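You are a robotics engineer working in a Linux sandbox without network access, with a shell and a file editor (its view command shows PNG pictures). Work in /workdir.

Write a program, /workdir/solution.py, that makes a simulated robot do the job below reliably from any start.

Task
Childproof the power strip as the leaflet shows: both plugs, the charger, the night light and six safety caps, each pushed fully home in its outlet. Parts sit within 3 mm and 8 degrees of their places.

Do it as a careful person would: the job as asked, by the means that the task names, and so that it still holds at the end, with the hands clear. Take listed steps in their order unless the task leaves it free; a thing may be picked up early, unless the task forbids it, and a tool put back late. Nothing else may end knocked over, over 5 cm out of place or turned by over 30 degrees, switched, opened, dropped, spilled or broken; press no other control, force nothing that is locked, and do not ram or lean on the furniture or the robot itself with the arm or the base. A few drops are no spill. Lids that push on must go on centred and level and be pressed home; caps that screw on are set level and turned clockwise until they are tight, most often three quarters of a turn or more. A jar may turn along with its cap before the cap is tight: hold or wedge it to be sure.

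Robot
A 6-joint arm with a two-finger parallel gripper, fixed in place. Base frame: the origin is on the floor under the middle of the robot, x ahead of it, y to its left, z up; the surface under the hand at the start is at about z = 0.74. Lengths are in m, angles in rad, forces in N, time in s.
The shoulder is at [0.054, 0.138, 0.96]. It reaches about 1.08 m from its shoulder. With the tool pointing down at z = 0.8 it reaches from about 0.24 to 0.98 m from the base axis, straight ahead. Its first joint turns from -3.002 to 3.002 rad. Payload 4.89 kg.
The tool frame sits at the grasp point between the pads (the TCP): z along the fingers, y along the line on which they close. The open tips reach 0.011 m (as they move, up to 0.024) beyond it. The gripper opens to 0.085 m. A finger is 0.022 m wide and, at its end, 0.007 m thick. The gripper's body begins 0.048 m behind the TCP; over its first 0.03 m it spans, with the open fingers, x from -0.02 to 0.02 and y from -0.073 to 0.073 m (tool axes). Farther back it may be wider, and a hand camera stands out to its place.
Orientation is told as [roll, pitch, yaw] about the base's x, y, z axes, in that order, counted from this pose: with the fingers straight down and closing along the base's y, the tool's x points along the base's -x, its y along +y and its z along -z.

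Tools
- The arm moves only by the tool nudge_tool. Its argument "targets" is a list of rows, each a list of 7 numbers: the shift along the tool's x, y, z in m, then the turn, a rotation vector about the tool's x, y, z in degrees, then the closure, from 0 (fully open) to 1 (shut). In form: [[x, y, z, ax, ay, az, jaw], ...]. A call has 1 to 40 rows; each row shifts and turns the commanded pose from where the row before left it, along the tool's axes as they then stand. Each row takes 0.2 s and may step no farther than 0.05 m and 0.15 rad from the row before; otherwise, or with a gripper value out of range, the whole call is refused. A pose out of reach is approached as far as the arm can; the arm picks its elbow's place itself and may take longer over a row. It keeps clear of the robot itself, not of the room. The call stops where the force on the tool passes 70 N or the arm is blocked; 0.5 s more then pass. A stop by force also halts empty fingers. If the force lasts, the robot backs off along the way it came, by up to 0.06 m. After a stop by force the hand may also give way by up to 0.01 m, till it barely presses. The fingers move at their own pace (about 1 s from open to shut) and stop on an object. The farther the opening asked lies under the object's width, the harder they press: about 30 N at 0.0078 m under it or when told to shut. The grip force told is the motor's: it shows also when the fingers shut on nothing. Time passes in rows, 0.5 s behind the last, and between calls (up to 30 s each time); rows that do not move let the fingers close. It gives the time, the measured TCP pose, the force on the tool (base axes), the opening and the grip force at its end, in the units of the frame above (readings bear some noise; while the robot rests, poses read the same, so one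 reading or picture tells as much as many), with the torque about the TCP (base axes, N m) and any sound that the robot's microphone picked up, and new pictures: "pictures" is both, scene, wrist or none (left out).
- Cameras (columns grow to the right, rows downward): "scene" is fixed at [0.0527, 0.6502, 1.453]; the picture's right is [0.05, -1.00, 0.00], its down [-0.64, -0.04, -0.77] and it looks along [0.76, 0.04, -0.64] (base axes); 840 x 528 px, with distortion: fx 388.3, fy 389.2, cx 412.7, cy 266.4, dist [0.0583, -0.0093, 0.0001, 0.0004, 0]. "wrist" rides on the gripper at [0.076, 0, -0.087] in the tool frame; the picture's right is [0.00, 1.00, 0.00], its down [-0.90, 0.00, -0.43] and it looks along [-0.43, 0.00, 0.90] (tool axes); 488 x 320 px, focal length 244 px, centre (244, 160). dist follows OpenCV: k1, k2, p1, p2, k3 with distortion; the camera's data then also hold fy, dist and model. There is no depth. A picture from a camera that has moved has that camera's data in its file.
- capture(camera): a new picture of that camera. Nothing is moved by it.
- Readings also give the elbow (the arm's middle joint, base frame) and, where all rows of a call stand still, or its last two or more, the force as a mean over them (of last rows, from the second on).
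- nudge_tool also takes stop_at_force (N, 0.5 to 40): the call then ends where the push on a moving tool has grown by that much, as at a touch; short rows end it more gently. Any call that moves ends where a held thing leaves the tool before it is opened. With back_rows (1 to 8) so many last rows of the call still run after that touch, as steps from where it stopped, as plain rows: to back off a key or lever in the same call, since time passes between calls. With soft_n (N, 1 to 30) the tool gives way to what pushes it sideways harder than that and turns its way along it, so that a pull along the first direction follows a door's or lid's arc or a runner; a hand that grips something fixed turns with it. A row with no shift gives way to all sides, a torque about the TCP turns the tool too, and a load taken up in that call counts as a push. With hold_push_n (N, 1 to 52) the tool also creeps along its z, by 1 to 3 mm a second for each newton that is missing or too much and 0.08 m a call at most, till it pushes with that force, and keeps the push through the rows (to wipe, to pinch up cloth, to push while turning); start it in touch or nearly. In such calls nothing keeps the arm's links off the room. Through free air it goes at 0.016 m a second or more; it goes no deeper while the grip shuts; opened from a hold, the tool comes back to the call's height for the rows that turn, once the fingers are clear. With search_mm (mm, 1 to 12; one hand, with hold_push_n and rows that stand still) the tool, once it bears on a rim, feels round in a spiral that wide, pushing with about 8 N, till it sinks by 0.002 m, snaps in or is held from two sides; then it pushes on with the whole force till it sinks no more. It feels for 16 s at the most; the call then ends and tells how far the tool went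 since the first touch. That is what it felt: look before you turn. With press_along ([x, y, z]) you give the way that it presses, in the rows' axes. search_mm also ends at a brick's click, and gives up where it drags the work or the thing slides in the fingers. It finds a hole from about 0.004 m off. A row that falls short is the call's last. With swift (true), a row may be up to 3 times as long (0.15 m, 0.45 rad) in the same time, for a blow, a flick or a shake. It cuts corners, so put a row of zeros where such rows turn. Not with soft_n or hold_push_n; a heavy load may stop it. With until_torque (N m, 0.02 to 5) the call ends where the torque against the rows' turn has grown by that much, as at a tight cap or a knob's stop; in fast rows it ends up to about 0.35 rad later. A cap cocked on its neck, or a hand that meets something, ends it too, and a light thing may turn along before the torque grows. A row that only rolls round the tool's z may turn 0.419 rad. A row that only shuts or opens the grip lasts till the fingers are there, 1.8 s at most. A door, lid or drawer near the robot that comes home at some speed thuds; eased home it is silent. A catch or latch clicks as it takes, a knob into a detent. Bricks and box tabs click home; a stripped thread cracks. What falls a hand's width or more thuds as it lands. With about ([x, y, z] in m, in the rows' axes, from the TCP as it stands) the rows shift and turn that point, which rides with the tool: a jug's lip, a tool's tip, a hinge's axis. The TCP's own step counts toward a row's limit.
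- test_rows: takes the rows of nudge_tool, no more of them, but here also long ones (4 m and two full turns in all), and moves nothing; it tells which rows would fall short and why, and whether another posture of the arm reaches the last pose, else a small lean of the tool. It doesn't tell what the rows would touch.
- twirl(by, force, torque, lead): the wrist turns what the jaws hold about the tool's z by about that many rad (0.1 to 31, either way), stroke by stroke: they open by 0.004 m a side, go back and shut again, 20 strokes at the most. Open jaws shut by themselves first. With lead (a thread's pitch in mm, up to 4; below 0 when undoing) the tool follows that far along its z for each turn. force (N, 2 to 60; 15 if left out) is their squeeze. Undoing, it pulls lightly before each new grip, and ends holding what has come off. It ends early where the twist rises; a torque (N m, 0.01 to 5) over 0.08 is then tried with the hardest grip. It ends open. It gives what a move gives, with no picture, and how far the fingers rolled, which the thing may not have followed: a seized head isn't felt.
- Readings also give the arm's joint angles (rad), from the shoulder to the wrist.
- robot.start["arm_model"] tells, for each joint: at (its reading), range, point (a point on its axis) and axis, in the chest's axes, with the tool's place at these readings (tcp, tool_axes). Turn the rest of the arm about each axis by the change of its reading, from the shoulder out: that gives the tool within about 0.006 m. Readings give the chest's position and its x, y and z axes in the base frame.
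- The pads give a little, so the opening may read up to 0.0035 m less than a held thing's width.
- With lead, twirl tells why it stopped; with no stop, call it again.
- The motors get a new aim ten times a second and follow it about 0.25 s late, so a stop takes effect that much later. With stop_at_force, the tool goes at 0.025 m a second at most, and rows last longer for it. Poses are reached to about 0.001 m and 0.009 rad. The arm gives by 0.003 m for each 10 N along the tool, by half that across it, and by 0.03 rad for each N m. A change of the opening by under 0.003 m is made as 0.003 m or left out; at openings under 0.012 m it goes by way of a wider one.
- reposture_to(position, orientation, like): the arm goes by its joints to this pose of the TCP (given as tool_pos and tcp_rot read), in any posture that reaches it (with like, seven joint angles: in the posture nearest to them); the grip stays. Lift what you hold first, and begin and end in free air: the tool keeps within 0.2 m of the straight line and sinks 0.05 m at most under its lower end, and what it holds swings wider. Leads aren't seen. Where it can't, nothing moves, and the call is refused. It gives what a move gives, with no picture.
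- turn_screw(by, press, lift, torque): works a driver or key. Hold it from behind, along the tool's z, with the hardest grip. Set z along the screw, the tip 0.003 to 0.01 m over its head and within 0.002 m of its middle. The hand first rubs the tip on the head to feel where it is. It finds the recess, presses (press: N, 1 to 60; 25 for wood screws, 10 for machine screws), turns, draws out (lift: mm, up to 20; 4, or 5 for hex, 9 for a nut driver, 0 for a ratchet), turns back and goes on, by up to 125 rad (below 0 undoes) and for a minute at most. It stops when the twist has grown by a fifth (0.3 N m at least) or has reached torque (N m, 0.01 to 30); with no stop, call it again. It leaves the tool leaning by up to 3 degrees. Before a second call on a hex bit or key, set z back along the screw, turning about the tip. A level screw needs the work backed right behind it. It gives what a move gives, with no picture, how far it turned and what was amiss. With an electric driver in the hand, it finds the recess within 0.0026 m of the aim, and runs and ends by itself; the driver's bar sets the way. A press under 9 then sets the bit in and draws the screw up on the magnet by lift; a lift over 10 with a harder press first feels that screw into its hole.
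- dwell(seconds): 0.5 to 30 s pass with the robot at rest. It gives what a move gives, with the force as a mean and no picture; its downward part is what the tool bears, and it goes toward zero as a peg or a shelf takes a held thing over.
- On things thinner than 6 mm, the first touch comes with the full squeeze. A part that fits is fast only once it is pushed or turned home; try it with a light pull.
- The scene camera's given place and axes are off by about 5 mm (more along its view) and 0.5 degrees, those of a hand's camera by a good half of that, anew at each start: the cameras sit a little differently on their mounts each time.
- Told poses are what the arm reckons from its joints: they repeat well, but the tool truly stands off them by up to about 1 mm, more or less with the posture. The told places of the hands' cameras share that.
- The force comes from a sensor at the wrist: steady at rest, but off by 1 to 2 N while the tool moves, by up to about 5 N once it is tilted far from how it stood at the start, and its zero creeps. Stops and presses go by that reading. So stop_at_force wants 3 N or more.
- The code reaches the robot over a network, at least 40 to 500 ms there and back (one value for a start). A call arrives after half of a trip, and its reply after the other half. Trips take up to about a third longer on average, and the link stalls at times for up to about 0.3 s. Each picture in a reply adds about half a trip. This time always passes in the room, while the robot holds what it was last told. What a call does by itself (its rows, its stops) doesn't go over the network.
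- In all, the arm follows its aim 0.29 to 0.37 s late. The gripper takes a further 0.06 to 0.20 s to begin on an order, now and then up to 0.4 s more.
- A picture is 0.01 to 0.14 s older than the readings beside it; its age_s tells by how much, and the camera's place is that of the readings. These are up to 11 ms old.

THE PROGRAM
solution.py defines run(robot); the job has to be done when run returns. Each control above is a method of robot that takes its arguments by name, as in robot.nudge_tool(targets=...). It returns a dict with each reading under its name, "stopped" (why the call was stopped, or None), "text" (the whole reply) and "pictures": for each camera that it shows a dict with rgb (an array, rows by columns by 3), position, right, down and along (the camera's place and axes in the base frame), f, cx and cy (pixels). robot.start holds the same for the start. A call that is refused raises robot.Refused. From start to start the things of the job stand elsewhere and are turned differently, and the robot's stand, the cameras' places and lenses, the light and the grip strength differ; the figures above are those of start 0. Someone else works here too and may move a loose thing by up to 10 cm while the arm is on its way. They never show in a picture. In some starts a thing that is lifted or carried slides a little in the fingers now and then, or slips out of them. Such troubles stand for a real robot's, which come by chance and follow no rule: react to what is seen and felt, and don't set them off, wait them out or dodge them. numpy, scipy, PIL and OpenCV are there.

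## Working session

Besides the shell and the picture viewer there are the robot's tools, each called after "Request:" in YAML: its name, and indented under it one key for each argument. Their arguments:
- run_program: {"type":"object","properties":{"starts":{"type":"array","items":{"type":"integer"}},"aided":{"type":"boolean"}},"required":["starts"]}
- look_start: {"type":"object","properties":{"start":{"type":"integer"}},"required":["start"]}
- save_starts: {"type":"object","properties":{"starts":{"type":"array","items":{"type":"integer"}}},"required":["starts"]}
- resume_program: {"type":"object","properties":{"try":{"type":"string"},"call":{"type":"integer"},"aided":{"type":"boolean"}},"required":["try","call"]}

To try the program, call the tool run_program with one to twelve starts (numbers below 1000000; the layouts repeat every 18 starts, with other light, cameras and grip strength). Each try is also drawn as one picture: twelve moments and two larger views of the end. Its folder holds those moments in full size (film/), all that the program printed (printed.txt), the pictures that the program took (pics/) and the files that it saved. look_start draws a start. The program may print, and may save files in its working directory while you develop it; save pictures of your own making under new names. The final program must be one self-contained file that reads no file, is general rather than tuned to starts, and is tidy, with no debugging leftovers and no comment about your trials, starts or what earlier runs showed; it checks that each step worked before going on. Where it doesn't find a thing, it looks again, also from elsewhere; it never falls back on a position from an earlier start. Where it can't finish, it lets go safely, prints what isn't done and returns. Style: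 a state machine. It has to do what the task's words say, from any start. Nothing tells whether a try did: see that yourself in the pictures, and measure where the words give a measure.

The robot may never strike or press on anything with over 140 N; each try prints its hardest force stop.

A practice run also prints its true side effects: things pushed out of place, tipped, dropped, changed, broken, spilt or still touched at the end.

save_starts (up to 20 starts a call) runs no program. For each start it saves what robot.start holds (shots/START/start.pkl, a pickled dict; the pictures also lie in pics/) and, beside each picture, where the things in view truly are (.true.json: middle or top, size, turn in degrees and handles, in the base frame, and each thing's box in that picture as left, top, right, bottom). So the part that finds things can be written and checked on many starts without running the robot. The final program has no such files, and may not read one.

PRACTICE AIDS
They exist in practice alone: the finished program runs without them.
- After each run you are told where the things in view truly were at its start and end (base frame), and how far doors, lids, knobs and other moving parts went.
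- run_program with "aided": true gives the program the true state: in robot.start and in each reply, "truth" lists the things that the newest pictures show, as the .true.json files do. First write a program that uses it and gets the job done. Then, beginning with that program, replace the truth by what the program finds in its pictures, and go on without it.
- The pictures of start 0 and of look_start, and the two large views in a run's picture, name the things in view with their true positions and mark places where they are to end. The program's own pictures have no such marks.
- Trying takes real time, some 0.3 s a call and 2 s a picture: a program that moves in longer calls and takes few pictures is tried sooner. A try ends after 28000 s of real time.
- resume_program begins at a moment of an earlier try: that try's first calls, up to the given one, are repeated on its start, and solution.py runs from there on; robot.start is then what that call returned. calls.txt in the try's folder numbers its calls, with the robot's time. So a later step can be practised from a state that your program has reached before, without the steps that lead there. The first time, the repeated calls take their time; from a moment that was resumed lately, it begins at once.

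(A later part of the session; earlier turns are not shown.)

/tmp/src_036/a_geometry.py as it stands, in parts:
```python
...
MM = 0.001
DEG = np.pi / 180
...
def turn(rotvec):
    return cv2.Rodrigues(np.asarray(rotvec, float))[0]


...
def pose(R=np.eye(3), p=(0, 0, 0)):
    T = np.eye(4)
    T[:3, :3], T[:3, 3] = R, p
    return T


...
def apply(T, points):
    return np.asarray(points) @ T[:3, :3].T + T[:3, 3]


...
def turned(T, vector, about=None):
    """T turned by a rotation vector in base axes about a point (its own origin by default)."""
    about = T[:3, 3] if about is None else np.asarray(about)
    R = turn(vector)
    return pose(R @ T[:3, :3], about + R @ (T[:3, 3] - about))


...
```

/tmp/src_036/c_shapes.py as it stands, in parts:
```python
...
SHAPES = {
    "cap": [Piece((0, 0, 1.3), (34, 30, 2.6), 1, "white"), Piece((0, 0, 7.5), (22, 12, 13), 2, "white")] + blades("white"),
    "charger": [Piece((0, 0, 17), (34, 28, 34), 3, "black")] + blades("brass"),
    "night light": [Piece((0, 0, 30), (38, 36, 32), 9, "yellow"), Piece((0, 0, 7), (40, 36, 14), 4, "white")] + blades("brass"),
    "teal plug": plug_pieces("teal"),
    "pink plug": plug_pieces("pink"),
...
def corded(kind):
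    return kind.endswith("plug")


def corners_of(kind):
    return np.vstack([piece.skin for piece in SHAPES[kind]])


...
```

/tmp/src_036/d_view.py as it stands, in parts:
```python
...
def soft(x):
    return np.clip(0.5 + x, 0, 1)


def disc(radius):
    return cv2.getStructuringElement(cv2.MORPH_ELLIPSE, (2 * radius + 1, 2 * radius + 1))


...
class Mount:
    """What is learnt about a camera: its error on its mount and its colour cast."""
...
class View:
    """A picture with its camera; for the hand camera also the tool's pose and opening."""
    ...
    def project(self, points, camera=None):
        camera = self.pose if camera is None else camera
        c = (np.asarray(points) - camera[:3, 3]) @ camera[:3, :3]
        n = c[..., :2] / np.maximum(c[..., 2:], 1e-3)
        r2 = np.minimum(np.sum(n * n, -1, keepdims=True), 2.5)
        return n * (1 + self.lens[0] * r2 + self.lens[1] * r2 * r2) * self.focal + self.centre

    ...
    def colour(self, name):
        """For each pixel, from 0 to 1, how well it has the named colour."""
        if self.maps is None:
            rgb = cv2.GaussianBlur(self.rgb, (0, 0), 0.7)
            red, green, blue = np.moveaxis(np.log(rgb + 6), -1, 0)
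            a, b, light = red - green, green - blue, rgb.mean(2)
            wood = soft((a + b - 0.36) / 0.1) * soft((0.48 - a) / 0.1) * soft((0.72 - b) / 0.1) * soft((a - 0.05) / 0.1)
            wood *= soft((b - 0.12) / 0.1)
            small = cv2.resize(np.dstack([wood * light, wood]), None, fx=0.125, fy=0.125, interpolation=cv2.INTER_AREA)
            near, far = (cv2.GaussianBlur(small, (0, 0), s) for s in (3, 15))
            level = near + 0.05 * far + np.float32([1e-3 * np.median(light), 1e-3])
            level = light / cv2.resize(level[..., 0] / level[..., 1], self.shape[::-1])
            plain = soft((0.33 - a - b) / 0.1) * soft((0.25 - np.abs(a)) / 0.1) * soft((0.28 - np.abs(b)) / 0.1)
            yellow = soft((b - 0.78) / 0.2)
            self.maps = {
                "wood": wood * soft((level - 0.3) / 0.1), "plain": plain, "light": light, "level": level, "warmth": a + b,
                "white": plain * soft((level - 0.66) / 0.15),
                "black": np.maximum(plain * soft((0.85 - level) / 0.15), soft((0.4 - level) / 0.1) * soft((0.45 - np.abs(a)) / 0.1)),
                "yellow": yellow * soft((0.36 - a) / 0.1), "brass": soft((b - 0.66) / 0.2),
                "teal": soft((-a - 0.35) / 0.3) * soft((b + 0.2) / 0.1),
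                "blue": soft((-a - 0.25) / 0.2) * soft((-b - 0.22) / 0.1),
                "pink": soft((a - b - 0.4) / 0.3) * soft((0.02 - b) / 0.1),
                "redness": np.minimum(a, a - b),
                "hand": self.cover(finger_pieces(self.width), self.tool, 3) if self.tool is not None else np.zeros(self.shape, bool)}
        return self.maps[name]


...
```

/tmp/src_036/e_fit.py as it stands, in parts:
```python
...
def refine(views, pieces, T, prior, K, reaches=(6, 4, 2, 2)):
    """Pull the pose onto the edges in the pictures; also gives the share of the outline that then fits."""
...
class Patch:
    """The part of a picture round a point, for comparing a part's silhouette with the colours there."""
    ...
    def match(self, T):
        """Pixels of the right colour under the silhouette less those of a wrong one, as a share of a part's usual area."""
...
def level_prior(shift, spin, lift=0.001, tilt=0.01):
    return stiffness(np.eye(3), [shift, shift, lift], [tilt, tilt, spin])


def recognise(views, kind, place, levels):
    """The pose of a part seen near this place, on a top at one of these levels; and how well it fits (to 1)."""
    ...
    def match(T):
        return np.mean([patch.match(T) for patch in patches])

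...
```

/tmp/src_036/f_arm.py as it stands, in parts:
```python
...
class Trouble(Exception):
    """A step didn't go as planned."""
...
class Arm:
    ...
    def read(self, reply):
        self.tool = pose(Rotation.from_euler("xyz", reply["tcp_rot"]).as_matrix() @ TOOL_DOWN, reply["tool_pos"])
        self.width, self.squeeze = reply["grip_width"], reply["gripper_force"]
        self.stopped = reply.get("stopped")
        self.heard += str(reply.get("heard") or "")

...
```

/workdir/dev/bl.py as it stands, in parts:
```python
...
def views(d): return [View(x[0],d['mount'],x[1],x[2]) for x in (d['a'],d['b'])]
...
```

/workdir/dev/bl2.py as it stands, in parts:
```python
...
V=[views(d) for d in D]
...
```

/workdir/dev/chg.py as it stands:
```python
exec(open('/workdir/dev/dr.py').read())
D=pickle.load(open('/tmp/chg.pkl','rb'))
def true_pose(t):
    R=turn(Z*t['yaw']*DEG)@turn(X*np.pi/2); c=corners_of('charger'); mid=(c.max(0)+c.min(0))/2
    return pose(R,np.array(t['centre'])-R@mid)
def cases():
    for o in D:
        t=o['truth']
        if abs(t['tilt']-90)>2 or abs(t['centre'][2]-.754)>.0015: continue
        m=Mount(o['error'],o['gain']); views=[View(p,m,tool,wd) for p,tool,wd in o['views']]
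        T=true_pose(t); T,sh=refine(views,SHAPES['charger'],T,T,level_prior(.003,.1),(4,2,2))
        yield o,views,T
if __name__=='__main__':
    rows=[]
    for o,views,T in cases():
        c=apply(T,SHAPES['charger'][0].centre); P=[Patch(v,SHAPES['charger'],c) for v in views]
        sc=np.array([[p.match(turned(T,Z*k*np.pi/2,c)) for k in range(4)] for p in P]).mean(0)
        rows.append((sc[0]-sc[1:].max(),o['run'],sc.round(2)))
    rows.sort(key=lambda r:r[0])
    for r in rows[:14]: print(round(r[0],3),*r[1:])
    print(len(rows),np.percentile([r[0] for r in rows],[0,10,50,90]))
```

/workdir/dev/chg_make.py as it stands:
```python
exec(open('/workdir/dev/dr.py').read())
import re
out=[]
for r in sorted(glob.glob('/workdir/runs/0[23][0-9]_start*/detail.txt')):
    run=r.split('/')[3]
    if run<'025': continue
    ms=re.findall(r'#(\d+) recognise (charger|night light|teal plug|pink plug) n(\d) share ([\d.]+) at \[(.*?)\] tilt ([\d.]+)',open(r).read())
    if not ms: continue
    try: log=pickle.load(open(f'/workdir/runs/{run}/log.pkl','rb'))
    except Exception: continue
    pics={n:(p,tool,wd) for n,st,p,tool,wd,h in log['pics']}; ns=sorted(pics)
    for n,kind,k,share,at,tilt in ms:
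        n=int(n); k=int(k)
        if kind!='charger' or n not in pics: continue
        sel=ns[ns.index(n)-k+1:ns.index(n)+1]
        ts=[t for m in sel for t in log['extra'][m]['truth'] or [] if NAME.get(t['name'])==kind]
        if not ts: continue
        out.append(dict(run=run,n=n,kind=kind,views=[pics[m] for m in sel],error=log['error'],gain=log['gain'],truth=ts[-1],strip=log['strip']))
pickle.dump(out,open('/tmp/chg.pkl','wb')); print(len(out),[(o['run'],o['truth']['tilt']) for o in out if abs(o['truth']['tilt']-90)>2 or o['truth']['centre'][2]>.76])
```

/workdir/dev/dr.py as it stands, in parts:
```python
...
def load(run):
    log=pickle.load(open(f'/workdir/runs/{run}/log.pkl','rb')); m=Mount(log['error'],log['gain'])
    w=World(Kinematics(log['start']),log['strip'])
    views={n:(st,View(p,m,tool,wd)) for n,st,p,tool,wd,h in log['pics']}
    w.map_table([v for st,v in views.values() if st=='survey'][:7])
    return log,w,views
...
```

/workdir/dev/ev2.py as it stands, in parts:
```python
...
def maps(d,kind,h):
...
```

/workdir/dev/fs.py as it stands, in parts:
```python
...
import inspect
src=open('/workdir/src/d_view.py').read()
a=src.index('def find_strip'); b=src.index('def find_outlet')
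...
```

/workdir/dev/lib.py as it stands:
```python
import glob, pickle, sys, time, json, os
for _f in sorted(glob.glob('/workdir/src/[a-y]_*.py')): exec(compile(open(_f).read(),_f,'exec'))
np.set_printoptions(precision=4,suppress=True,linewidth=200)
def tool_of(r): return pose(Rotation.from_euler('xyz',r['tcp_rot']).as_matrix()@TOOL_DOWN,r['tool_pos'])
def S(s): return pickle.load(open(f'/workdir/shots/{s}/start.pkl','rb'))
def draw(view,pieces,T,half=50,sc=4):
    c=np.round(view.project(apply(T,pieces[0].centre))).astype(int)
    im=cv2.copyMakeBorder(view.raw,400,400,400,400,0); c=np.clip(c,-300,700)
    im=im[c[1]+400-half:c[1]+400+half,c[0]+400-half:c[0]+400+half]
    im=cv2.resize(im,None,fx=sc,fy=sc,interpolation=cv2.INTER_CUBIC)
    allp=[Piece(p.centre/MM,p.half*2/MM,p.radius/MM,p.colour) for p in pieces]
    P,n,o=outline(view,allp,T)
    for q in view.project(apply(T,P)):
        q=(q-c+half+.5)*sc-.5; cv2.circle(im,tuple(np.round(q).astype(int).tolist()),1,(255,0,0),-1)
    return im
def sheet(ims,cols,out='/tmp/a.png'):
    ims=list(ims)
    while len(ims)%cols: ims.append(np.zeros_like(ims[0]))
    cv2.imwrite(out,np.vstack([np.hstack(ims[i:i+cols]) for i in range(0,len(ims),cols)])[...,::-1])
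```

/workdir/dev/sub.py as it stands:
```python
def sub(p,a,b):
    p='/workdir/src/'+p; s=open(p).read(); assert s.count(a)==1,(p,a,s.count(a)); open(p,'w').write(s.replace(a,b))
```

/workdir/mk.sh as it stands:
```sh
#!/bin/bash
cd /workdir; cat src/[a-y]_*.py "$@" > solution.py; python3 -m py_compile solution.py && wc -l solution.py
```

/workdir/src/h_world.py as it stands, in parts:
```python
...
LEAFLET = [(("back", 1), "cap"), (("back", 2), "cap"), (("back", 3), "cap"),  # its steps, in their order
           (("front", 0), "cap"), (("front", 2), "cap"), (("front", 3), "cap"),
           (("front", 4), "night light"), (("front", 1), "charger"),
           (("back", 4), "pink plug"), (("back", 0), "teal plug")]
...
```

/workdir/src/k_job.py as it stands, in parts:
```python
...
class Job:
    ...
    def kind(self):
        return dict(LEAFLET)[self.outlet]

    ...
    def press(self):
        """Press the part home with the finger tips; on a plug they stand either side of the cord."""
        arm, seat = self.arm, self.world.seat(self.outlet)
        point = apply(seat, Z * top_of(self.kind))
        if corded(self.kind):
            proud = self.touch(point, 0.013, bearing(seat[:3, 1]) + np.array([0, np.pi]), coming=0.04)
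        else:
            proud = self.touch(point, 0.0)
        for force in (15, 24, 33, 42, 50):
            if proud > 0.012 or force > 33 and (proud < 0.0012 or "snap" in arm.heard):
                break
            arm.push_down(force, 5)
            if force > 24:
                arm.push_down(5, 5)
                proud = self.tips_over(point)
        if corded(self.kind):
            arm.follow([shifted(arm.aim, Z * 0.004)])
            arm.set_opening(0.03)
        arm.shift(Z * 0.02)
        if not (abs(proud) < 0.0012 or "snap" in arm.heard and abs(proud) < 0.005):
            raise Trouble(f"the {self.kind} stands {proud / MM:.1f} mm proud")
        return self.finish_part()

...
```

View /tmp/a.png

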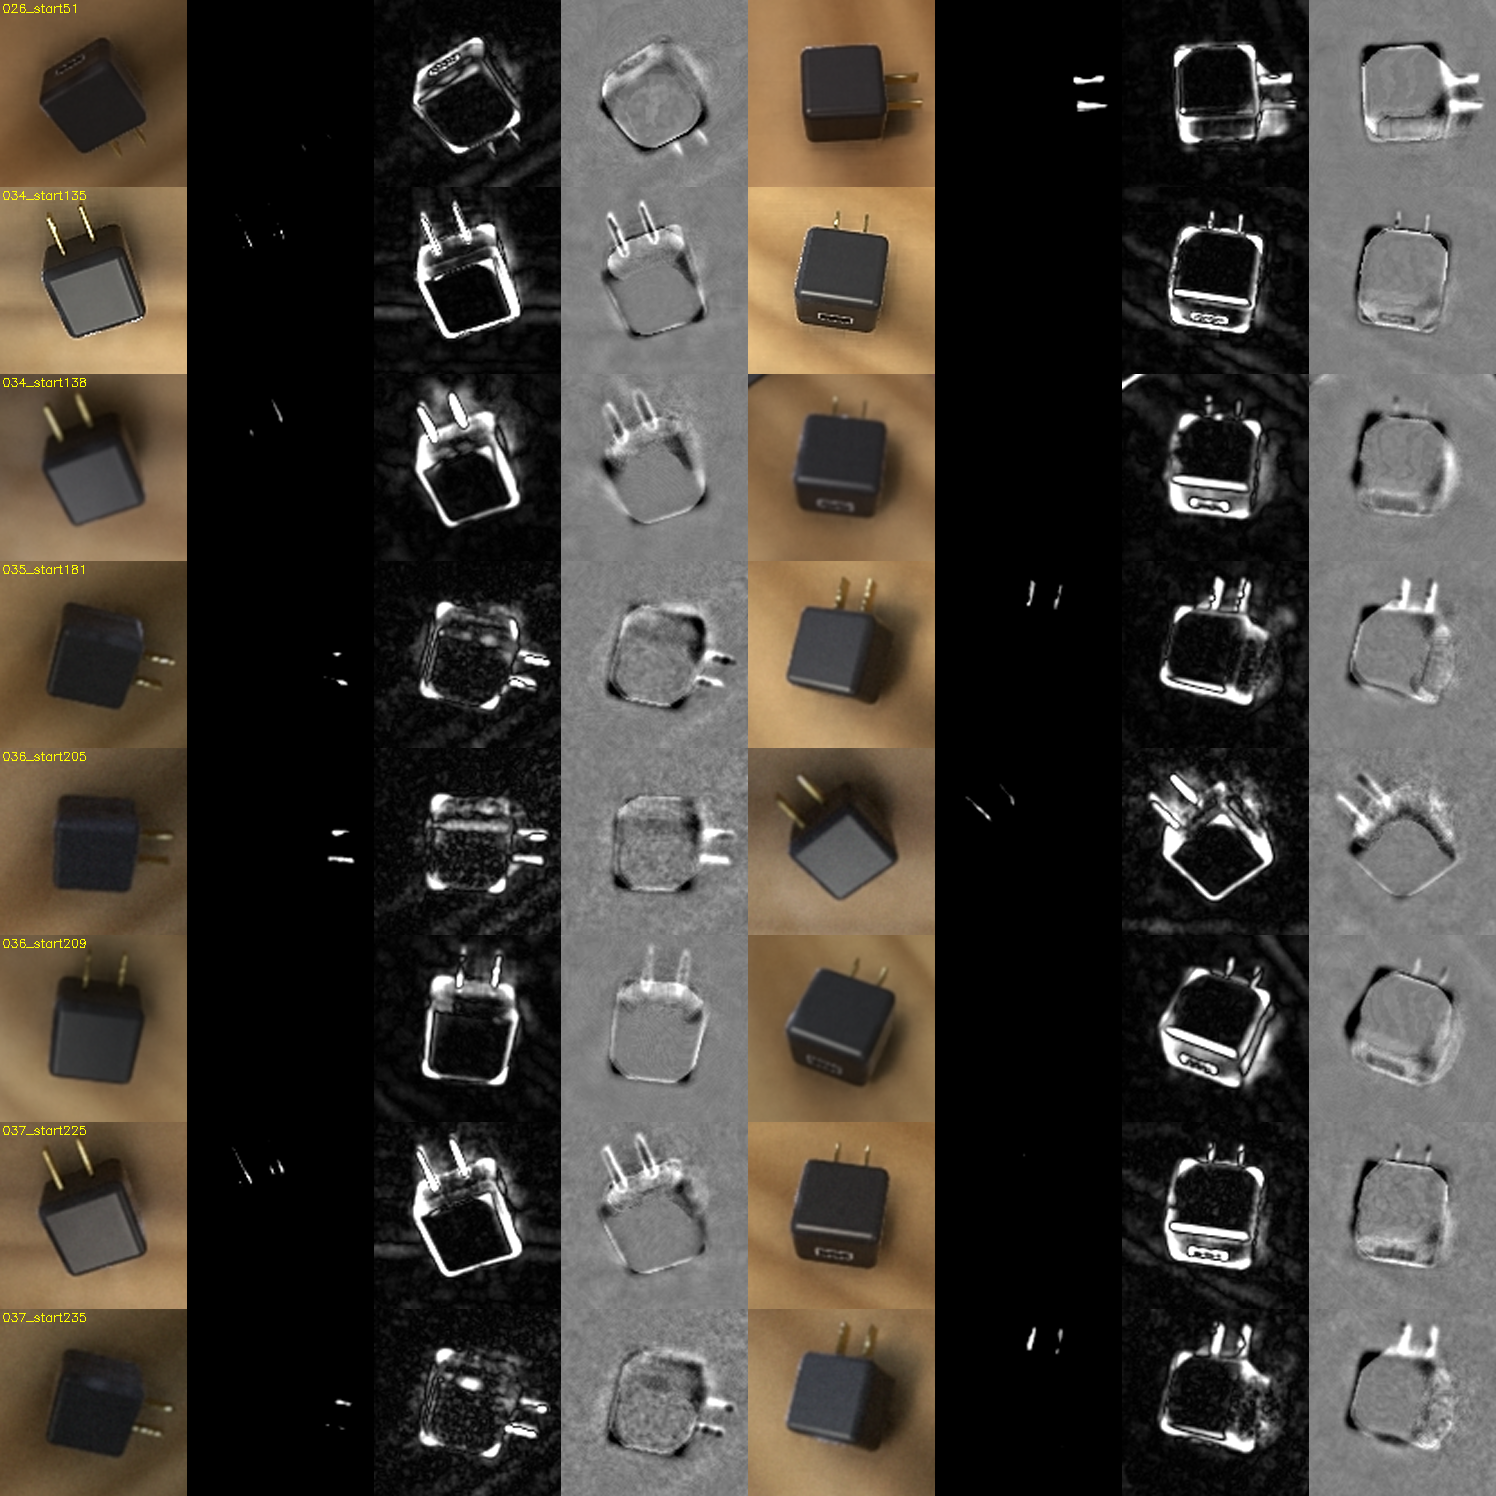

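```bash
cd /workdir; python3 - <<'E'
exec(open('/workdir/dev/sub.py').read())
sub('d_view.py','''            yellow = soft((b - 0.78) / 0.2)
''','''            detail = np.linalg.norm(np.log((rgb + 6) / (cv2.medianBlur(self.raw, 21) * self.mount.gain + 6)), axis=2)
''')
sub('d_view.py','''                "yellow": yellow * soft((0.36 - a) / 0.1), "brass": soft((b - 0.66) / 0.2),
''','''                "yellow": soft((b - 0.78) / 0.2) * soft((0.36 - a) / 0.1),
                "brass": soft((detail - 0.16) / 0.14) * soft((a + b - 0.3) / 0.1),  # too like wood to tell but by its fineness
''')
E
python3 dev/chg.py
```

```text
-0.05 026_start51 [-0.26 -0.41 -0.21 -0.35]
-0.021 026_start51 [-0.31 -0.4  -0.29 -0.33]
0.159 026_start48 [1.38 0.93 0.89 1.22]
0.207 029_start66 [1.23 0.78 0.71 1.03]
0.245 026_start48 [1.32 0.87 0.79 1.08]
0.268 034_start120 [1.3  0.79 0.73 1.03]
0.27 036_start209 [1.31 0.84 0.99 1.04]
0.273 037_start216 [1.36 0.86 1.05 1.09]
0.277 037_start228 [1.16 0.62 0.75 0.88]
0.292 037_start219 [1.24 0.84 0.95 0.79]
0.295 026_start48 [1.4  0.84 1.1  0.87]
0.299 034_start114 [0.44 0.12 0.14 0.06]
0.309 035_start183 [1.1  0.7  0.79 0.6 ]
0.318 036_start192 [1.17 0.62 0.76 0.85]
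75 [-0.0498  0.2747  0.431   0.5727]
```

```bash
cd /workdir; sed -i "s/if kind!='charger' or n not in pics: continue/if n not in pics or kind!='charger' and run<'034': continue/" dev/chg_make.py; python3 dev/chg_make.py | cut -c1-600; cat > dev/chg2.py <<'E'
exec(open('/workdir/dev/dr.py').read())
D=pickle.load(open('/tmp/chg.pkl','rb')); k0,nk=int(sys.argv[1]),int(sys.argv[2])
for o in D[k0::nk]:
    t=o['truth']; kind=o['kind']
    m=Mount(o['error'],o['gain']); views=[View(p,m,tool,wd) for p,tool,wd in o['views']]
    c=corners_of(kind); mid=np.array([0,0,.012]) if corded(kind) else (c.max(0)+c.min(0))/2
    T0=pose(turn(Z*t['yaw']*DEG)@turn(X*t['tilt']*DEG)); place=np.array(t['centre'])+T0[:3,:3]@(SHAPES[kind][0].centre-mid)+[.002,-.002,0]
    if t['centre'][2]>.765: continue
    T,sh=recognise(views,kind,place,{o['strip'][2,3]-.032})
    err=np.linalg.norm(apply(T,mid)-t['centre'])*1000; ang=np.degrees(np.arccos(np.clip(T[:3,2]@T0[:3,2],-1,1)))
    print(kind.replace(' ','_'),o['run'],o['n'],round(sh,2),round(err,1),round(ang,1),t['tilt'],flush=True)
E
python3 dev/chg2.py 0 2 > /tmp/r0.txt & python3 dev/chg2.py 1 2 > /tmp/r1.txt; wait; cat /tmp/r0.txt /tmp/r1.txt | wc -l;  cat /tmp/r0.txt /tmp/r1.txt | awk '$5>2 || $6>4 || $4<0.62'
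```

```text
283 [('034_start119', 5), ('034_start119', 5), ('035_start181', 80), ('035_start181', 23), ('035_start181', 23), ('035_start181', 3), ('035_start191', 3), ('036_start199', 85), ('036_start199', 4)]
276
charger 026_start48 662 0.64 0.7 6.9 90
charger 026_start51 700 0.85 0.5 178.3 90
pink_plug 035_start191 263 0.76 2.9 1.0 90
teal_plug 036_start199 343 0.89 0.7 5.0 85
pink_plug 036_start202 267 0.86 2.3 0.2 90
teal_plug 036_start202 310 0.86 2.1 0.6 90
night_light 036_start209 281 0.18 6.0 4.1 92
charger 026_start49 788 0.44 15.1 90.7 90
charger 026_start51 683 0.49 2.3 168.0 90
pink_plug 034_start101 309 0.73 2.5 0.6 90
night_light 034_start108 206 0.56 1.3 0.1 90
pink_plug 034_start116 302 0.78 4.3 179.4 90
pink_plug 034_start119 271 0.71 2.5 0.9 90
charger 034_start120 517 0.57 4.5 1.0 90
charger 036_start195 244 0.59 0.6 0.6 90
pink_plug 036_start202 283 0.81 2.3 0.6 90
night_light 036_start209 297 0.21 4.0 73.4 92
```

```bash
cd /workdir; for x in 026_start51:700 026_start51:683 026_start49:788 034_start116:302 036_start209:281 036_start209:297 034_start120:517; do grep -h "#${x#*:} recognise" runs/${x%:*}/detail.txt; done; cat > /tmp/c3.py <<'E'
exec(open('/workdir/dev/dr.py').read())
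D=pickle.load(open('/tmp/chg.pkl','rb')); ims=[]
for o in D:
    if f"{o['run']}:{o['n']}" not in sys.argv[1:]: continue
    t=o['truth']; kind=o['kind']
    m=Mount(o['error'],o['gain']); views=[View(p,m,tool,wd) for p,tool,wd in o['views']]
    c=corners_of(kind); mid=np.array([0,0,.012]) if corded(kind) else (c.max(0)+c.min(0))/2
    T0=pose(turn(Z*t['yaw']*DEG)@turn(X*t['tilt']*DEG)); place=np.array(t['centre'])+T0[:3,:3]@(SHAPES[kind][0].centre-mid)+[.002,-.002,0]
    T,sh=recognise(views,kind,place,{o['strip'][2,3]-.032}); print(o['run'],o['n'],t,m.gain)
    for v in views[:2]:
        ims.append(draw(v,SHAPES[kind],T,50,2))
        c=np.round(v.project(apply(T,SHAPES[kind][0].centre))).astype(int); h=50
        for n in ('brass',SHAPES[kind][0].colour):
            mm=cv2.copyMakeBorder(np.dstack([v.colour(n)*255]*3).astype(np.uint8),100,100,100,100,0)[c[1]+100-h:c[1]+100+h,c[0]+100-h:c[0]+100+h]
            ims.append(cv2.resize(mm,None,fx=2,fy=2))
    cv2.putText(ims[-6],o['run']+' '+str(o['n']),(2,12),0,.4,(255,255,0),1)
sheet(ims,6)
E
python3 /tmp/c3.py 026_start51:700 026_start51:683 026_start49:788 034_start116:302 036_start209:281 034_start120:517
```

```text
   #700 recognise charger n2 share 0.86 at [0.471 0.286 0.754] tilt 90.1 err [ 0.1 -0.5  0. ] yaw -0.4 truetilt 90
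   #683 recognise charger n2 share 0.76 at [0.48  0.274 0.754] tilt 90.1 err [-0.  -1.1  0.2] yaw 0.3 truetilt 90
   #788 recognise charger n2 share 0.75 at [0.601 0.414 0.757] tilt 90.0 err [-0.6 -0.2  0.1] yaw -41.4 truetilt 90
   #302 recognise pink plug n2 share 0.86 at [0.84  0.266 0.749] tilt 90.0 err [ 0.2 -0.6  0.2] yaw -0.7 truetilt 90
   #281 recognise night light n2 share 0.87 at [0.835 0.235 0.761] tilt 91.4 err [-0.8  0.8  0.6] yaw 0.1 truetilt 92
   #297 recognise night light n2 share 0.83 at [0.845 0.204 0.761] tilt 92.2 err [-0.2 -0.3  0.5] yaw -2.4 truetilt 92
   #517 recognise charger n2 share 0.12 at [0.798 0.348 0.756] tilt 0.0 err [-52.5  63.8  11.4] yaw 88.0 truetilt 90
026_start49 788 {'name': 'phone charger', 'centre': [0.608, 0.42, 0.757], 'size': [0.034, 0.028, 0.05], 'yaw': 41.0, 'tilt': 90, 'foot_top_z': [0.74, 0.774]} [1.0114 1.0084 0.9802]
026_start51 683 {'name': 'phone charger', 'centre': [0.476, 0.267, 0.754], 'size': [0.034, 0.028, 0.05], 'yaw': 153.0, 'tilt': 90, 'foot_top_z': [0.74, 0.768]} [0.9525 1.0165 1.0369]
026_start51 700 {'name': 'phone charger', 'centre': [0.471, 0.277, 0.754], 'size': [0.034, 0.028, 0.05], 'yaw': -180.0, 'tilt': 90, 'foot_top_z': [0.74, 0.768]} [0.9525 1.0165 1.0369]
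034_start116 302 {'name': 'sound machine plug', 'centre': [0.852, 0.266, 0.749], 'size': [0.026, 0.018, 0.056], 'yaw': 89.0, 'tilt': 90, 'foot_top_z': [0.74, 0.758]} [0.9966 1.005  0.9973]
034_start120 517 {'name': 'phone charger', 'centre': [0.85, 0.284, 0.754], 'size': [0.034, 0.028, 0.05], 'yaw': -8.0, 'tilt': 90, 'foot_top_z': [0.74, 0.768]} [0.9301 1.0137 1.069 ]
036_start209 281 {'name': 'night light', 'centre': [0.821, 0.232, 0.76], 'size': [0.04, 0.036, 0.062], 'yaw': 7.0, 'tilt': 92, 'foot_top_z': [0.739, 0.781]} [1.0165 0.9978 0.9857]
```

View /tmp/a.png

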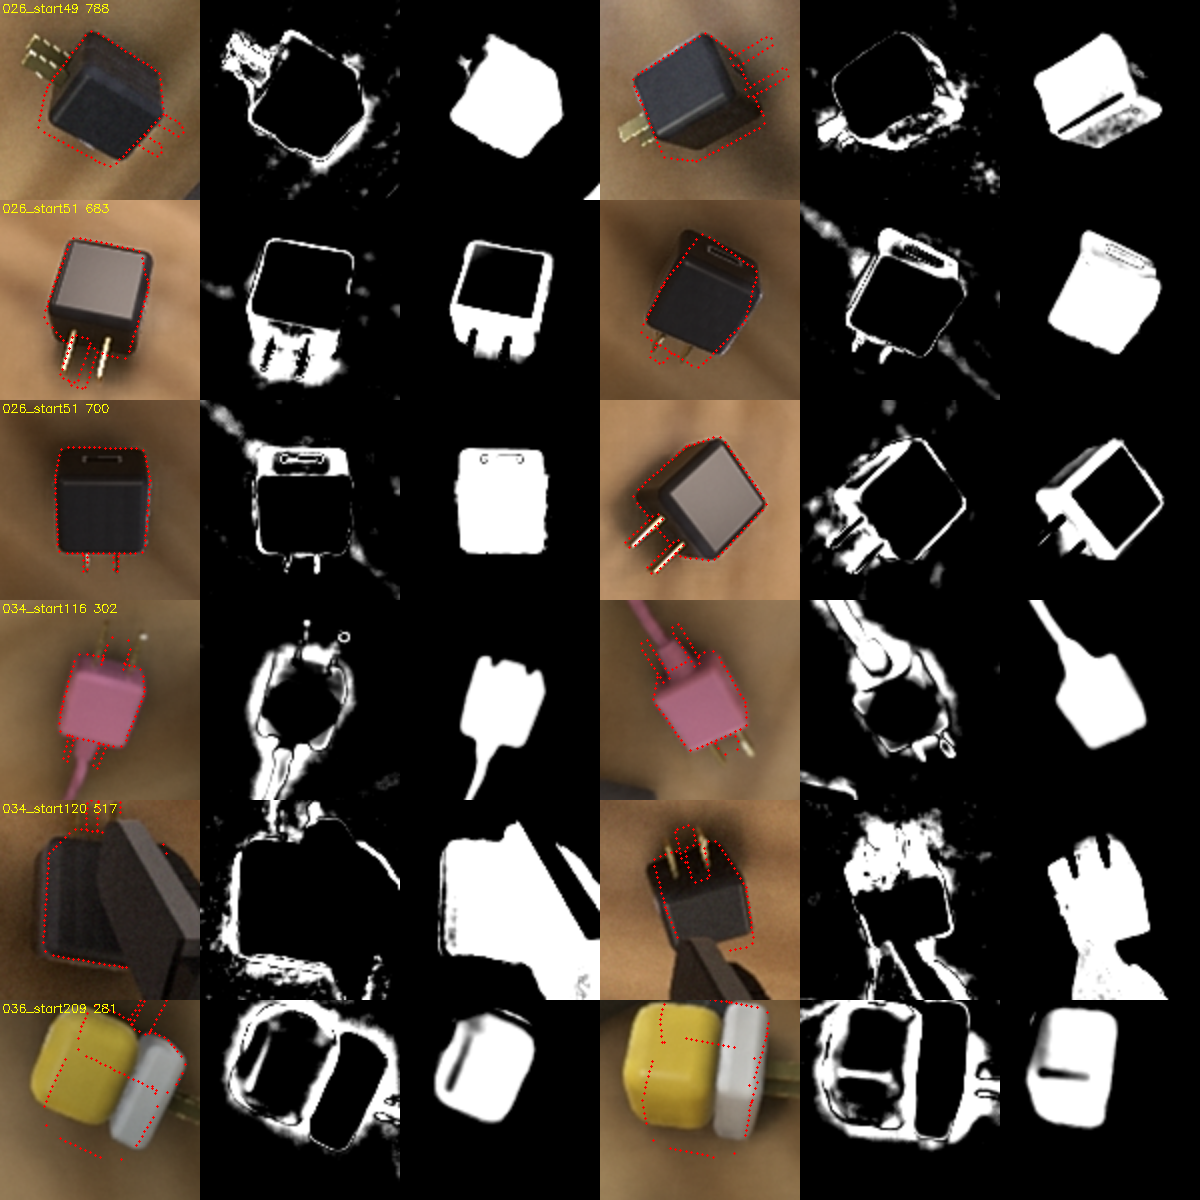

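```bash
cd /workdir; cat > dev/chg3.py <<'E'
exec(open('/workdir/dev/dr.py').read())
import re
D=pickle.load(open('/tmp/chg.pkl','rb'))
def variants(v):
    rgb=cv2.GaussianBlur(v.rgb,(0,0),.7); red,green,blue=np.moveaxis(np.log(rgb+6),-1,0); a,b=red-green,green-blue; L=np.log(rgb.mean(2)+6)
    wood=v.colour('wood')
    sm=cv2.resize(np.dstack([wood*b,wood*a,wood]),None,fx=.125,fy=.125,interpolation=cv2.INTER_AREA)
    s=cv2.GaussianBlur(sm,(0,0),3)+.05*cv2.GaussianBlur(sm,(0,0),15)+1e-5
    bw,aw=(cv2.resize(s[...,i]/s[...,2],v.shape[::-1]) for i in (0,1))
    k=disc(5); top=cv2.morphologyEx(L,cv2.MORPH_TOPHAT,k); bot=cv2.morphologyEx(L,cv2.MORPH_BLACKHAT,k)
    y=b-a; ty=cv2.morphologyEx(y,cv2.MORPH_TOPHAT,disc(7)); tb=cv2.morphologyEx(b,cv2.MORPH_TOPHAT,disc(7))
    hue=soft((b-.25)/.1)
    return dict(old=soft((b-.66)/.2), rel=soft((b-bw-.08)/.08), rely=soft((y-(bw-aw)-.1)/.1)*hue, ty=soft((ty-.14)/.1)*hue, tb=soft((tb-.12)/.1)*hue,
        hat=soft((np.maximum(top,bot)-.15)/.1)*hue, mix=np.maximum(soft((ty-.14)/.1),soft((top-.2)/.1))*hue)
res={}
for o in D:
    t=o['truth']; kind=o['kind']
    if abs(t['tilt']-90)>2 or t['centre'][2]>.759 or kind=='night light' or o['run'][:3] in('026',): continue
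    if kind!='charger' and o['run']>'036': continue
    m=Mount(o['error'],o['gain']); views=[View(p,m,tool,wd) for p,tool,wd in o['views']]
    c=corners_of(kind); mid=np.array([0,0,.012]) if corded(kind) else (c.max(0)+c.min(0))/2
    R=turn(Z*t['yaw']*DEG)@turn(X*np.pi/2); T=pose(R,np.array(t['centre'])-R@mid)
    T,sh=refine(views,SHAPES[kind],T,T,level_prior(.003,.1),(4,2,2))
    if sh<.5: continue
    c=apply(T,SHAPES[kind][0].centre); V=[variants(v) for v in views]
    for name in V[0]:
        for v,x in zip(views,V): v.maps['brass']=x[name]
        P=[Patch(v,SHAPES[kind],c) for v in views]
        sc=np.array([[p.match(turned(T,Z*k*np.pi/2,c)) for k in range(4)] for p in P]).mean(0)
        res.setdefault((kind=='charger',name),[]).append((sc[0]-sc[1:].max(),o['run']))
for k,r in sorted(res.items()):
    r.sort(); print(k,len(r),np.percentile([x[0] for x in r],[0,5,20,50]).round(2),[x[1] for x in r[:3]])
E
python3 dev/chg3.py
```

```text
(False, 'hat') 72 [0.05 0.14 0.3  0.46] ['034_start116', '035_start186', '035_start182']
(False, 'mix') 72 [0.19 0.35 0.44 0.59] ['034_start169', '035_start187', '034_start116']
(False, 'old') 72 [0.06 0.14 0.16 0.22] ['035_start183', '035_start187', '034_start169']
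(False, 'rel') 72 [0.17 0.26 0.38 0.56] ['034_start169', '034_start169', '035_start188']
(False, 'rely') 72 [0.25 0.33 0.42 0.59] ['034_start169', '034_start169', '035_start187']
(False, 'tb') 72 [0.16 0.23 0.41 0.54] ['034_start169', '035_start187', '034_start169']
(False, 'ty') 72 [0.18 0.26 0.34 0.51] ['034_start169', '034_start169', '034_start116']
(True, 'hat') 63 [0.14 0.27 0.3  0.35] ['029_start66', '036_start193', '034_start120']
(True, 'mix') 63 [0.23 0.3  0.35 0.41] ['036_start209', '034_start116', '034_start135']
(True, 'old') 63 [-0.01  0.01  0.03  0.07] ['034_start138', '034_start135', '036_start209']
(True, 'rel') 63 [0.12 0.2  0.24 0.34] ['035_start183', '037_start219', '034_start57']
(True, 'rely') 63 [0.15 0.22 0.29 0.37] ['035_start183', '036_start202', '037_start219']
(True, 'tb') 63 [0.08 0.17 0.24 0.35] ['035_start183', '036_start209', '034_start114']
(True, 'ty') 63 [0.07 0.19 0.23 0.31] ['035_start183', '036_start209', '036_start200']
```

```bash
cd /workdir; python3 - <<'E'
exec(open('/workdir/dev/sub.py').read())
sub('d_view.py','''            detail = np.linalg.norm(np.log((rgb + 6) / (cv2.medianBlur(self.raw, 21) * self.mount.gain + 6)), axis=2)
''','''            yellower = cv2.morphologyEx(b - a, cv2.MORPH_TOPHAT, disc(7))  # brass is told from wood by its fine lines
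            brighter = cv2.morphologyEx(np.log(light + 6), cv2.MORPH_TOPHAT, disc(5))
''')
sub('d_view.py','''                "brass": soft((detail - 0.16) / 0.14) * soft((a + b - 0.3) / 0.1),  # too like wood to tell but by its fineness
''','''                "brass": soft((np.maximum(yellower + 0.06, brighter) - 0.2) / 0.1) * soft((b - 0.25) / 0.1),
''')
s=open('/workdir/dev/chg_make.py').read()
s=s.replace("truth=ts[-1],","truth=ts[-1],place=log['extra'][n].get('place'),at=np.array(at.split(),float),share=float(share),")
open('/workdir/dev/chg_make.py','w').write(s)
s=open('/workdir/dev/chg2.py').read()
s=s.replace("    if t['centre'][2]>.765: continue","    if t['centre'][2]>.765: continue\n    place=o['place'] if o['place'] is not None else place")
s=s.replace("round(ang,1),t['tilt'],","round(ang,1),t['tilt'],'was',o['share'],'diff',round(1000*np.linalg.norm(T[:3,3]-o['at']),1),")
open('/workdir/dev/chg2.py','w').write(s)
E
python3 dev/chg_make.py | cut -c1-10; python3 dev/chg2.py 0 2 > /tmp/r0.txt & python3 dev/chg2.py 1 2 > /tmp/r1.txt; wait; cat /tmp/r0.txt /tmp/r1.txt | wc -l;  cat /tmp/r0.txt /tmp/r1.txt | awk '$5>2.5 || $11>2.5 || $4<0.62'; grep -h -B1 -A0 "snap" runs/03[4-7]_*/detail.txt | grep snap | awk '{print $2}' | sort | uniq -c
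```

```text
283 [('034
276
charger 026_start48 587 0.37 85.1 37.0 90 was 0.2 diff 33.5
charger 026_start48 634 0.14 77.7 90.0 90 was 0.17 diff 16.3
charger 026_start48 662 0.37 79.8 29.8 90 was 0.19 diff 30.2
charger 029_start66 277 0.25 80.2 101.1 90 was 0.14 diff 23.3
charger 037_start235 278 0.74 0.9 0.6 90 was 0.75 diff 23.7
charger 026_start48 636 0.1 74.2 70.9 90 was 0.12 diff 0.8
charger 029_start69 244 0.36 107.2 168.2 90 was 0.15 diff 15.8
night_light 034_start108 206 0.4 96.0 0.5 90 was 0.39 diff 0.5
charger 034_start120 517 0.16 79.7 90.1 90 was 0.12 diff 3.5
charger 036_start195 244 0.59 0.6 0.6 90 was 0.59 diff 0.7
      6 F15
    446 F22
     15 F24
      3 F33
      5 F42
      1 F50
      2 F9
      1 FNone
      2 force:
```

```bash
cd /workdir; python3 - <<'E'
exec(open('/workdir/dev/sub.py').read())
sub('k_job.py','''        if not (abs(proud) < 0.0012 or "snap" in arm.heard and abs(proud) < 0.005):
            raise Trouble(f"the {self.kind} stands {proud / MM:.1f} mm proud")
''','''        if abs(proud) > (0.005 if "snap" in arm.heard else 0.0012):
            raise Trouble(f"the {self.kind} stands {proud / MM:.1f} mm proud")
        if self.part is not None and "snap" not in arm.heard:
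            raise Trouble(f"the {self.kind} wasn't heard to snap in")
''')
E
cat dev/h_pink.py; cat dev/h_drop.py
```

```text
ONLY=["night light","pink plug","teal plug"]
def HOOK(job,spy):
    for o,k in LEAFLET:
        if k not in ONLY: job.setbacks[o]=99
    G=globals(); G['MOST_SETBACKS']=1
    job.inspect=lambda: State.PARK
def HOOK(job,spy):
    G=globals(); G['MOST_SETBACKS']=7
    rng=np.random.default_rng(int(job.first_scene.raw.sum())%9999); done=set(); carry=job.carry
    def c():
        if job.outlet in done: return carry()
        done.add(job.outlet); arm,w=job.arm,job.world
        for _ in range(30):
            off=w.strip[:3,:3]@[rng.uniform(-.045,.045),rng.uniform(-.075,.02),HOVER+rng.uniform(0,.02)]
            if abs(apply(inverse(w.strip),job.plan_in_hand.goal[:3,3]+off)[1])>.062: continue
            T=shifted(job.plan_in_hand.goal,off); T=turned(T,[*rng.normal(0,.15,2),rng.uniform(-.8,.8)])
            try: job.go([T@inverse(arm.hold)]); break
            except NoWay: pass
        spy.state='drop'; o=arm.opening; arm.set_opening(arm.width+.005); arm.set_opening(o)
        print(f'   DROP {job.kind} at',(apply(inverse(w.strip),T[:3,3])*1000).round())
        raise Trouble('dropped')
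    job.carry=c
    lr=job.look_round
    def l():
        r=lr(); w=job.world
        for t in spy.truth or []:
            q=apply(inverse(w.strip),t['centre'])*1000
            if _NAME.get(t['name'])==job.kind and np.linalg.norm(np.array(t['centre'])-job.part.place)<.1 and not(t['tilt']<3 and 0.77<t['centre'][2]<.773):
                print('   TRUE',job.kind,q.round(),'tilt',t['tilt'],'map',[((apply(inverse(w.strip),p.place)*1000).round().tolist(),round(float(p.share),2)) for p in w.loose if np.linalg.norm(p.place-t['centre'])<.04])
        return r
    job.look_round=l
```

```bash
cd /workdir; cat > dev/h_wrong.py <<'E'
def HOOK(job,spy):
    for o,k in LEAFLET:
        if o not in [("back",1),("front",0),("front",2),("front",1)]: job.setbacks[o]=99
    G=globals(); f=G['recognise']; done=[]
    k=1+int(job.first_scene.raw.sum())%3
    def g(views,kind,*a):
        T,s=f(views,kind,*a)
        if kind=='charger' and not done and s>.6:
            done.append(1); T=turned(T,Z*k*np.pi/2,apply(T,SHAPES[kind][0].centre)); print(f'WRONG by {90*k}')
        return T,s
    G['recognise']=g
E
./mk.sh dev/dbg.py dev/h_wrong.py
```

```text
2059 solution.py
```

Request:
run_program:
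  starts: [235,236,237,238,239,240]
  aided: true

```text
start 235: the program ran to its end; ended at 446 s after 234 calls; force stops 0; side effects: none; picture: runs/038_start235/film.png
truly, at the start (base frame, m): safety cap middle [0.47, 0.685, 0.755], turned -107.0 degrees; safety cap middle [0.248, 0.495, 0.755], turned -134.0 degrees; safety cap middle [0.551, 0.364, 0.755], turned 124.0 degrees; safety cap middle [0.485, 0.774, 0.755], turned 47.0 degrees; safety cap middle [0.443, 0.325, 0.755], turned 27.0 degrees; safety cap middle [0.722, 0.548, 0.755], turned 49.0 degrees; phone charger middle [0.822, 0.203, 0.754], turned -14.0 degrees; night light middle [0.859, 0.296, 0.758], turned -52.0 degrees; baby monitor plug middle [0.519, 0.644, 0.749], turned -129.0 degrees; sound machine plug middle [0.947, 0.237, 0.749], turned 63.0 degrees
truly, at the end (base frame, m): safety cap middle [0.47, 0.685, 0.755], turned -107.0 degrees; safety cap middle [0.248, 0.495, 0.755], turned -134.0 degrees; safety cap middle [0.531, 0.503, 0.771], turned 135.0 degrees; safety cap middle [0.485, 0.774, 0.755], turned 47.0 degrees; safety cap middle [0.61, 0.424, 0.771], turned -45.0 degrees; safety cap middle [0.611, 0.504, 0.771], turned 135.0 degrees; phone charger middle [0.571, 0.464, 0.781], turned 135.0 degrees; night light middle [0.859, 0.296, 0.758], turned -52.0 degrees; baby monitor plug middle [0.519, 0.644, 0.749], turned -129.0 degrees; sound machine plug middle [0.947, 0.237, 0.749], turned 63.0 degrees; cap holder middle [0.413, 0.626, 0.75], turned -45.0 degrees
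#122 WRONG by 270
#144 press: the charger wasn't heard to snap in
#234 Not done: cap in the back row, outlet 3; cap in the back row, outlet 4; cap in the front row, outlet 4; night light in the front row, outlet 5; pink plug in the
holder moved mm 0 deg 0.0
SETBACKS 595 stagings 1 snaps 5

start 236: the program ran to its end; ended at 447 s after 208 calls; force stops 0; side effects: none; picture: runs/038_start236/film.png
truly, at the start (base frame, m): safety cap middle [0.367, 0.619, 0.755], turned -104.0 degrees; safety cap middle [0.578, 0.569, 0.751], turned 50.0 degrees; safety cap middle [0.562, 0.441, 0.755], turned -67.0 degrees; safety cap middle [0.626, 0.801, 0.755], turned 116.0 degrees; safety cap middle [0.502, 0.467, 0.755], turned 118.0 degrees; safety cap middle [0.697, 0.314, 0.755], turned 23.0 degrees; phone charger middle [0.809, 0.258, 0.754], turned -60.0 degrees; night light middle [0.859, 0.143, 0.758], turned -89.0 degrees; baby monitor plug middle [0.692, 0.659, 0.749], turned -114.0 degrees; sound machine plug middle [1.02, 0.282, 0.749], turned 54.0 degrees
truly, at the end (base frame, m): safety cap middle [0.367, 0.619, 0.755], turned -104.0 degrees; safety cap middle [0.578, 0.569, 0.751], turned 50.0 degrees; safety cap middle [0.718, 0.54, 0.771], turned -45.0 degrees; safety cap middle [0.716, 0.459, 0.771], turned 135.0 degrees; safety cap middle [0.503, 0.468, 0.755], turned 118.0 degrees; safety cap middle [0.637, 0.538, 0.771], turned -45.0 degrees; phone charger middle [0.677, 0.498, 0.781], turned 135.0 degrees; night light middle [0.859, 0.143, 0.758], turned -89.0 degrees; baby monitor plug middle [0.692, 0.659, 0.749], turned -114.0 degrees; sound machine plug middle [1.02, 0.282, 0.749], turned 54.0 degrees; cap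 holder middle [0.52, 0.661, 0.75], turned -45.0 degrees
#36 pick: the fingers met something on the way to the cap
#85 carry: a move fell short: stopped in row 4: the held thing left the tool; the commanded pose is now the measured one
#157 WRONG by 180
#208 Not done: cap in the back row, outlet 3; cap in the back row, outlet 4; cap in the front row, outlet 4; night light in the front row, outlet 5; pink plug in the
holder moved mm 0 deg 0.0
SETBACKS 596 stagings 1 snaps 4

start 237: the program ran to its end; ended at 364 s after 189 calls; force stops 0; side effects: none; picture: runs/038_start237/film.png
truly, at the start (base frame, m): safety cap middle [0.483, 0.42, 0.755], turned 107.0 degrees; safety cap middle [0.895, 0.493, 0.755], turned 149.0 degrees; safety cap middle [0.804, 0.582, 0.755], turned -49.0 degrees; safety cap middle [0.451, 0.63, 0.755], turned 29.0 degrees; safety cap middle [0.684, 0.413, 0.755], turned -138.0 degrees; safety cap middle [0.669, 0.621, 0.755], turned 138.0 degrees; phone charger middle [0.928, 0.207, 0.754], turned -45.0 degrees; night light middle [0.858, 0.129, 0.758], turned -82.0 degrees; baby monitor plug middle [0.726, 0.655, 0.749], turned -98.0 degrees; sound machine plug middle [1.058, 0.32, 0.749], turned 39.0 degrees
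truly, at the end (base frame, m): safety cap middle [0.483, 0.42, 0.755], turned 107.0 degrees; safety cap middle [0.788, 0.469, 0.771], turned 135.0 degrees; safety cap middle [0.787, 0.388, 0.771], turned -45.0 degrees; safety cap middle [0.451, 0.63, 0.755], turned 29.0 degrees; safety cap middle [0.708, 0.467, 0.771], turned -45.0 degrees; safety cap middle [0.669, 0.621, 0.755], turned 138.0 degrees; phone charger middle [0.748, 0.428, 0.781], turned 135.0 degrees; night light middle [0.858, 0.129, 0.758], turned -82.0 degrees; baby monitor plug middle [0.726, 0.655, 0.749], turned -98.0 degrees; sound machine plug middle [1.058, 0.32, 0.749], turned 39.0 degrees; cap holder middle [0.59, 0.59, 0.75], turned -45.0 degrees
#122 WRONG by 180
#189 Not done: cap in the back row, outlet 3; cap in the back row, outlet 4; cap in the front row, outlet 4; night light in the front row, outlet 5; pink plug in the
holder moved mm 0 deg 0.0
SETBACKS 594 stagings 2 snaps 4

start 238: the program ran to its end; ended at 339 s after 168 calls; force stops 0; side effects: none; picture: runs/038_start238/film.png
truly, at the start (base frame, m): safety cap middle [0.713, 0.569, 0.755], turned 91.0 degrees; safety cap middle [0.705, 0.345, 0.755], turned -48.0 degrees; safety cap middle [0.891, 0.486, 0.755], turned 174.0 degrees; safety cap middle [0.833, 0.541, 0.755], turned 43.0 degrees; safety cap middle [0.506, 0.411, 0.755], turned 22.0 degrees; safety cap middle [0.637, 0.419, 0.755], turned -155.0 degrees; phone charger middle [0.883, 0.187, 0.754], turned -16.0 degrees; night light middle [1.066, 0.094, 0.758], turned -37.0 degrees; baby monitor plug middle [0.755, 0.658, 0.749], turned -124.0 degrees; sound machine plug middle [1.074, 0.218, 0.749], turned 48.0 degrees
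truly, at the end (base frame, m): safety cap middle [0.713, 0.569, 0.755], turned 91.0 degrees; safety cap middle [0.787, 0.388, 0.771], turned -45.0 degrees; safety cap middle [0.891, 0.486, 0.755], turned 174.0 degrees; safety cap middle [0.788, 0.469, 0.771], turned -45.0 degrees; safety cap middle [0.506, 0.411, 0.755], turned 22.0 degrees; safety cap middle [0.708, 0.467, 0.771], turned 135.0 degrees; phone charger middle [0.748, 0.428, 0.781], turned 135.0 degrees; night light middle [1.066, 0.094, 0.758], turned -37.0 degrees; baby monitor plug middle [0.755, 0.658, 0.749], turned -124.0 degrees; sound machine plug middle [1.074, 0.218, 0.749], turned 48.0 degrees
#120 WRONG by 180
#168 Not done: cap in the back row, outlet 3; cap in the back row, outlet 4; cap in the front row, outlet 4; night light in the front row, outlet 5; pink plug in the
holder moved mm 0 deg 0.0
SETBACKS 594 stagings 1 snaps 4

start 239: the program ran to its end; ended at 340 s after 196 calls; force stops 0; side effects: none; picture: runs/038_start239/film.png
truly, at the start (base frame, m): safety cap middle [0.344, 0.697, 0.751], turned 16.0 degrees; safety cap middle [0.587, 0.329, 0.755], turned 112.0 degrees; safety cap middle [0.325, 0.427, 0.755], turned -122.0 degrees; safety cap middle [0.487, 0.824, 0.755], turned 24.0 degrees; safety cap middle [0.53, 0.384, 0.755], turned 77.0 degrees; safety cap middle [0.456, 0.425, 0.755], turned 138.0 degrees; phone charger middle [0.645, 0.241, 0.754], turned -9.0 degrees; night light middle [0.684, 0.168, 0.758], turned -37.0 degrees; baby monitor plug middle [0.488, 0.733, 0.749], turned -142.0 degrees; sound machine plug middle [0.874, 0.259, 0.749], turned 47.0 degrees; cap holder middle [0.432, 0.628, 0.75], turned -54.0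 degrees
truly, at the end (base frame, m): safety cap middle [0.344, 0.697, 0.751], turned 16.0 degrees; safety cap middle [0.61, 0.424, 0.771], turned 135.0 degrees; safety cap middle [0.325, 0.427, 0.755], turned -122.0 degrees; safety cap middle [0.611, 0.504, 0.771], turned 135.0 degrees; safety cap middle [0.531, 0.503, 0.771], turned 134.0 degrees; phone charger middle [0.571, 0.464, 0.781], turned 135.0 degrees; night light middle [0.684, 0.168, 0.758], turned -37.0 degrees; baby monitor plug middle [0.488, 0.733, 0.749], turned -142.0 degrees; sound machine plug middle [0.874, 0.259, 0.749], turned 47.0 degrees; cap holder middle [0.432, 0.628, 0.75], turned -54.0 degrees
#125 WRONG by 90
#134 pick: the fingers shut to 44 mm, which isn't the charger's width
#196 Not done: cap in the back row, outlet 3; cap in the back row, outlet 4; cap in the front row, outlet 4; night light in the front row, outlet 5; pink plug in the
holder moved mm 0 deg 0.0
SETBACKS 595 stagings 1 snaps 4

start 240: the program ran to its end; ended at 421 s after 222 calls; force stops 0; side effects: none; picture: runs/038_start240/film.png
truly, at the start (base frame, m): safety cap middle [0.388, 0.576, 0.755], turned 117.0 degrees; safety cap middle [0.707, 0.631, 0.755], turned 60.0 degrees; safety cap middle [0.452, 0.435, 0.755], turned -142.0 degrees; safety cap middle [0.596, 0.377, 0.755], turned 73.0 degrees; safety cap middle [0.763, 0.577, 0.755], turned 78.0 degrees; safety cap middle [0.346, 0.743, 0.755], turned -40.0 degrees; phone charger middle [0.839, 0.306, 0.754], turned -40.0 degrees; night light middle [0.759, 0.182, 0.758], turned -26.0 degrees; baby monitor plug middle [0.552, 0.753, 0.749], turned -141.0 degrees; sound machine plug middle [0.89, 0.369, 0.749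], turned 38.0 degrees
truly, at the end (base frame, m): safety cap middle [0.388, 0.576, 0.755], turned 117.0 degrees; safety cap middle [0.647, 0.54, 0.771], turned 135.0 degrees; safety cap middle [0.566, 0.538, 0.771], turned 135.0 degrees; safety cap middle [0.646, 0.459, 0.771], turned 135.0 degrees; safety cap middle [0.763, 0.577, 0.755], turned 78.0 degrees; safety cap middle [0.346, 0.743, 0.755], turned -40.0 degrees; phone charger middle [0.606, 0.499, 0.781], turned 135.0 degrees; night light middle [0.759, 0.182, 0.758], turned -26.0 degrees; baby monitor plug middle [0.552, 0.753, 0.749], turned -141.0 degrees; sound machine plug middle [0.89, 0.369, 0.749], turned 38.0 degrees; cap holder middle [0.459, 0.651, 0.75], turned -43.0 degrees
#35 pick: the cap isn't where it was
#173 WRONG by 90
#177 pick: the fingers met something on the way to the charger
#222 Not done: cap in the back row, outlet 3; cap in the back row, outlet 4; cap in the front row, outlet 4; night light in the front row, outlet 5; pink plug in the
holder moved mm 0 deg 0.0
SETBACKS 596 stagings 2 snaps 4
```

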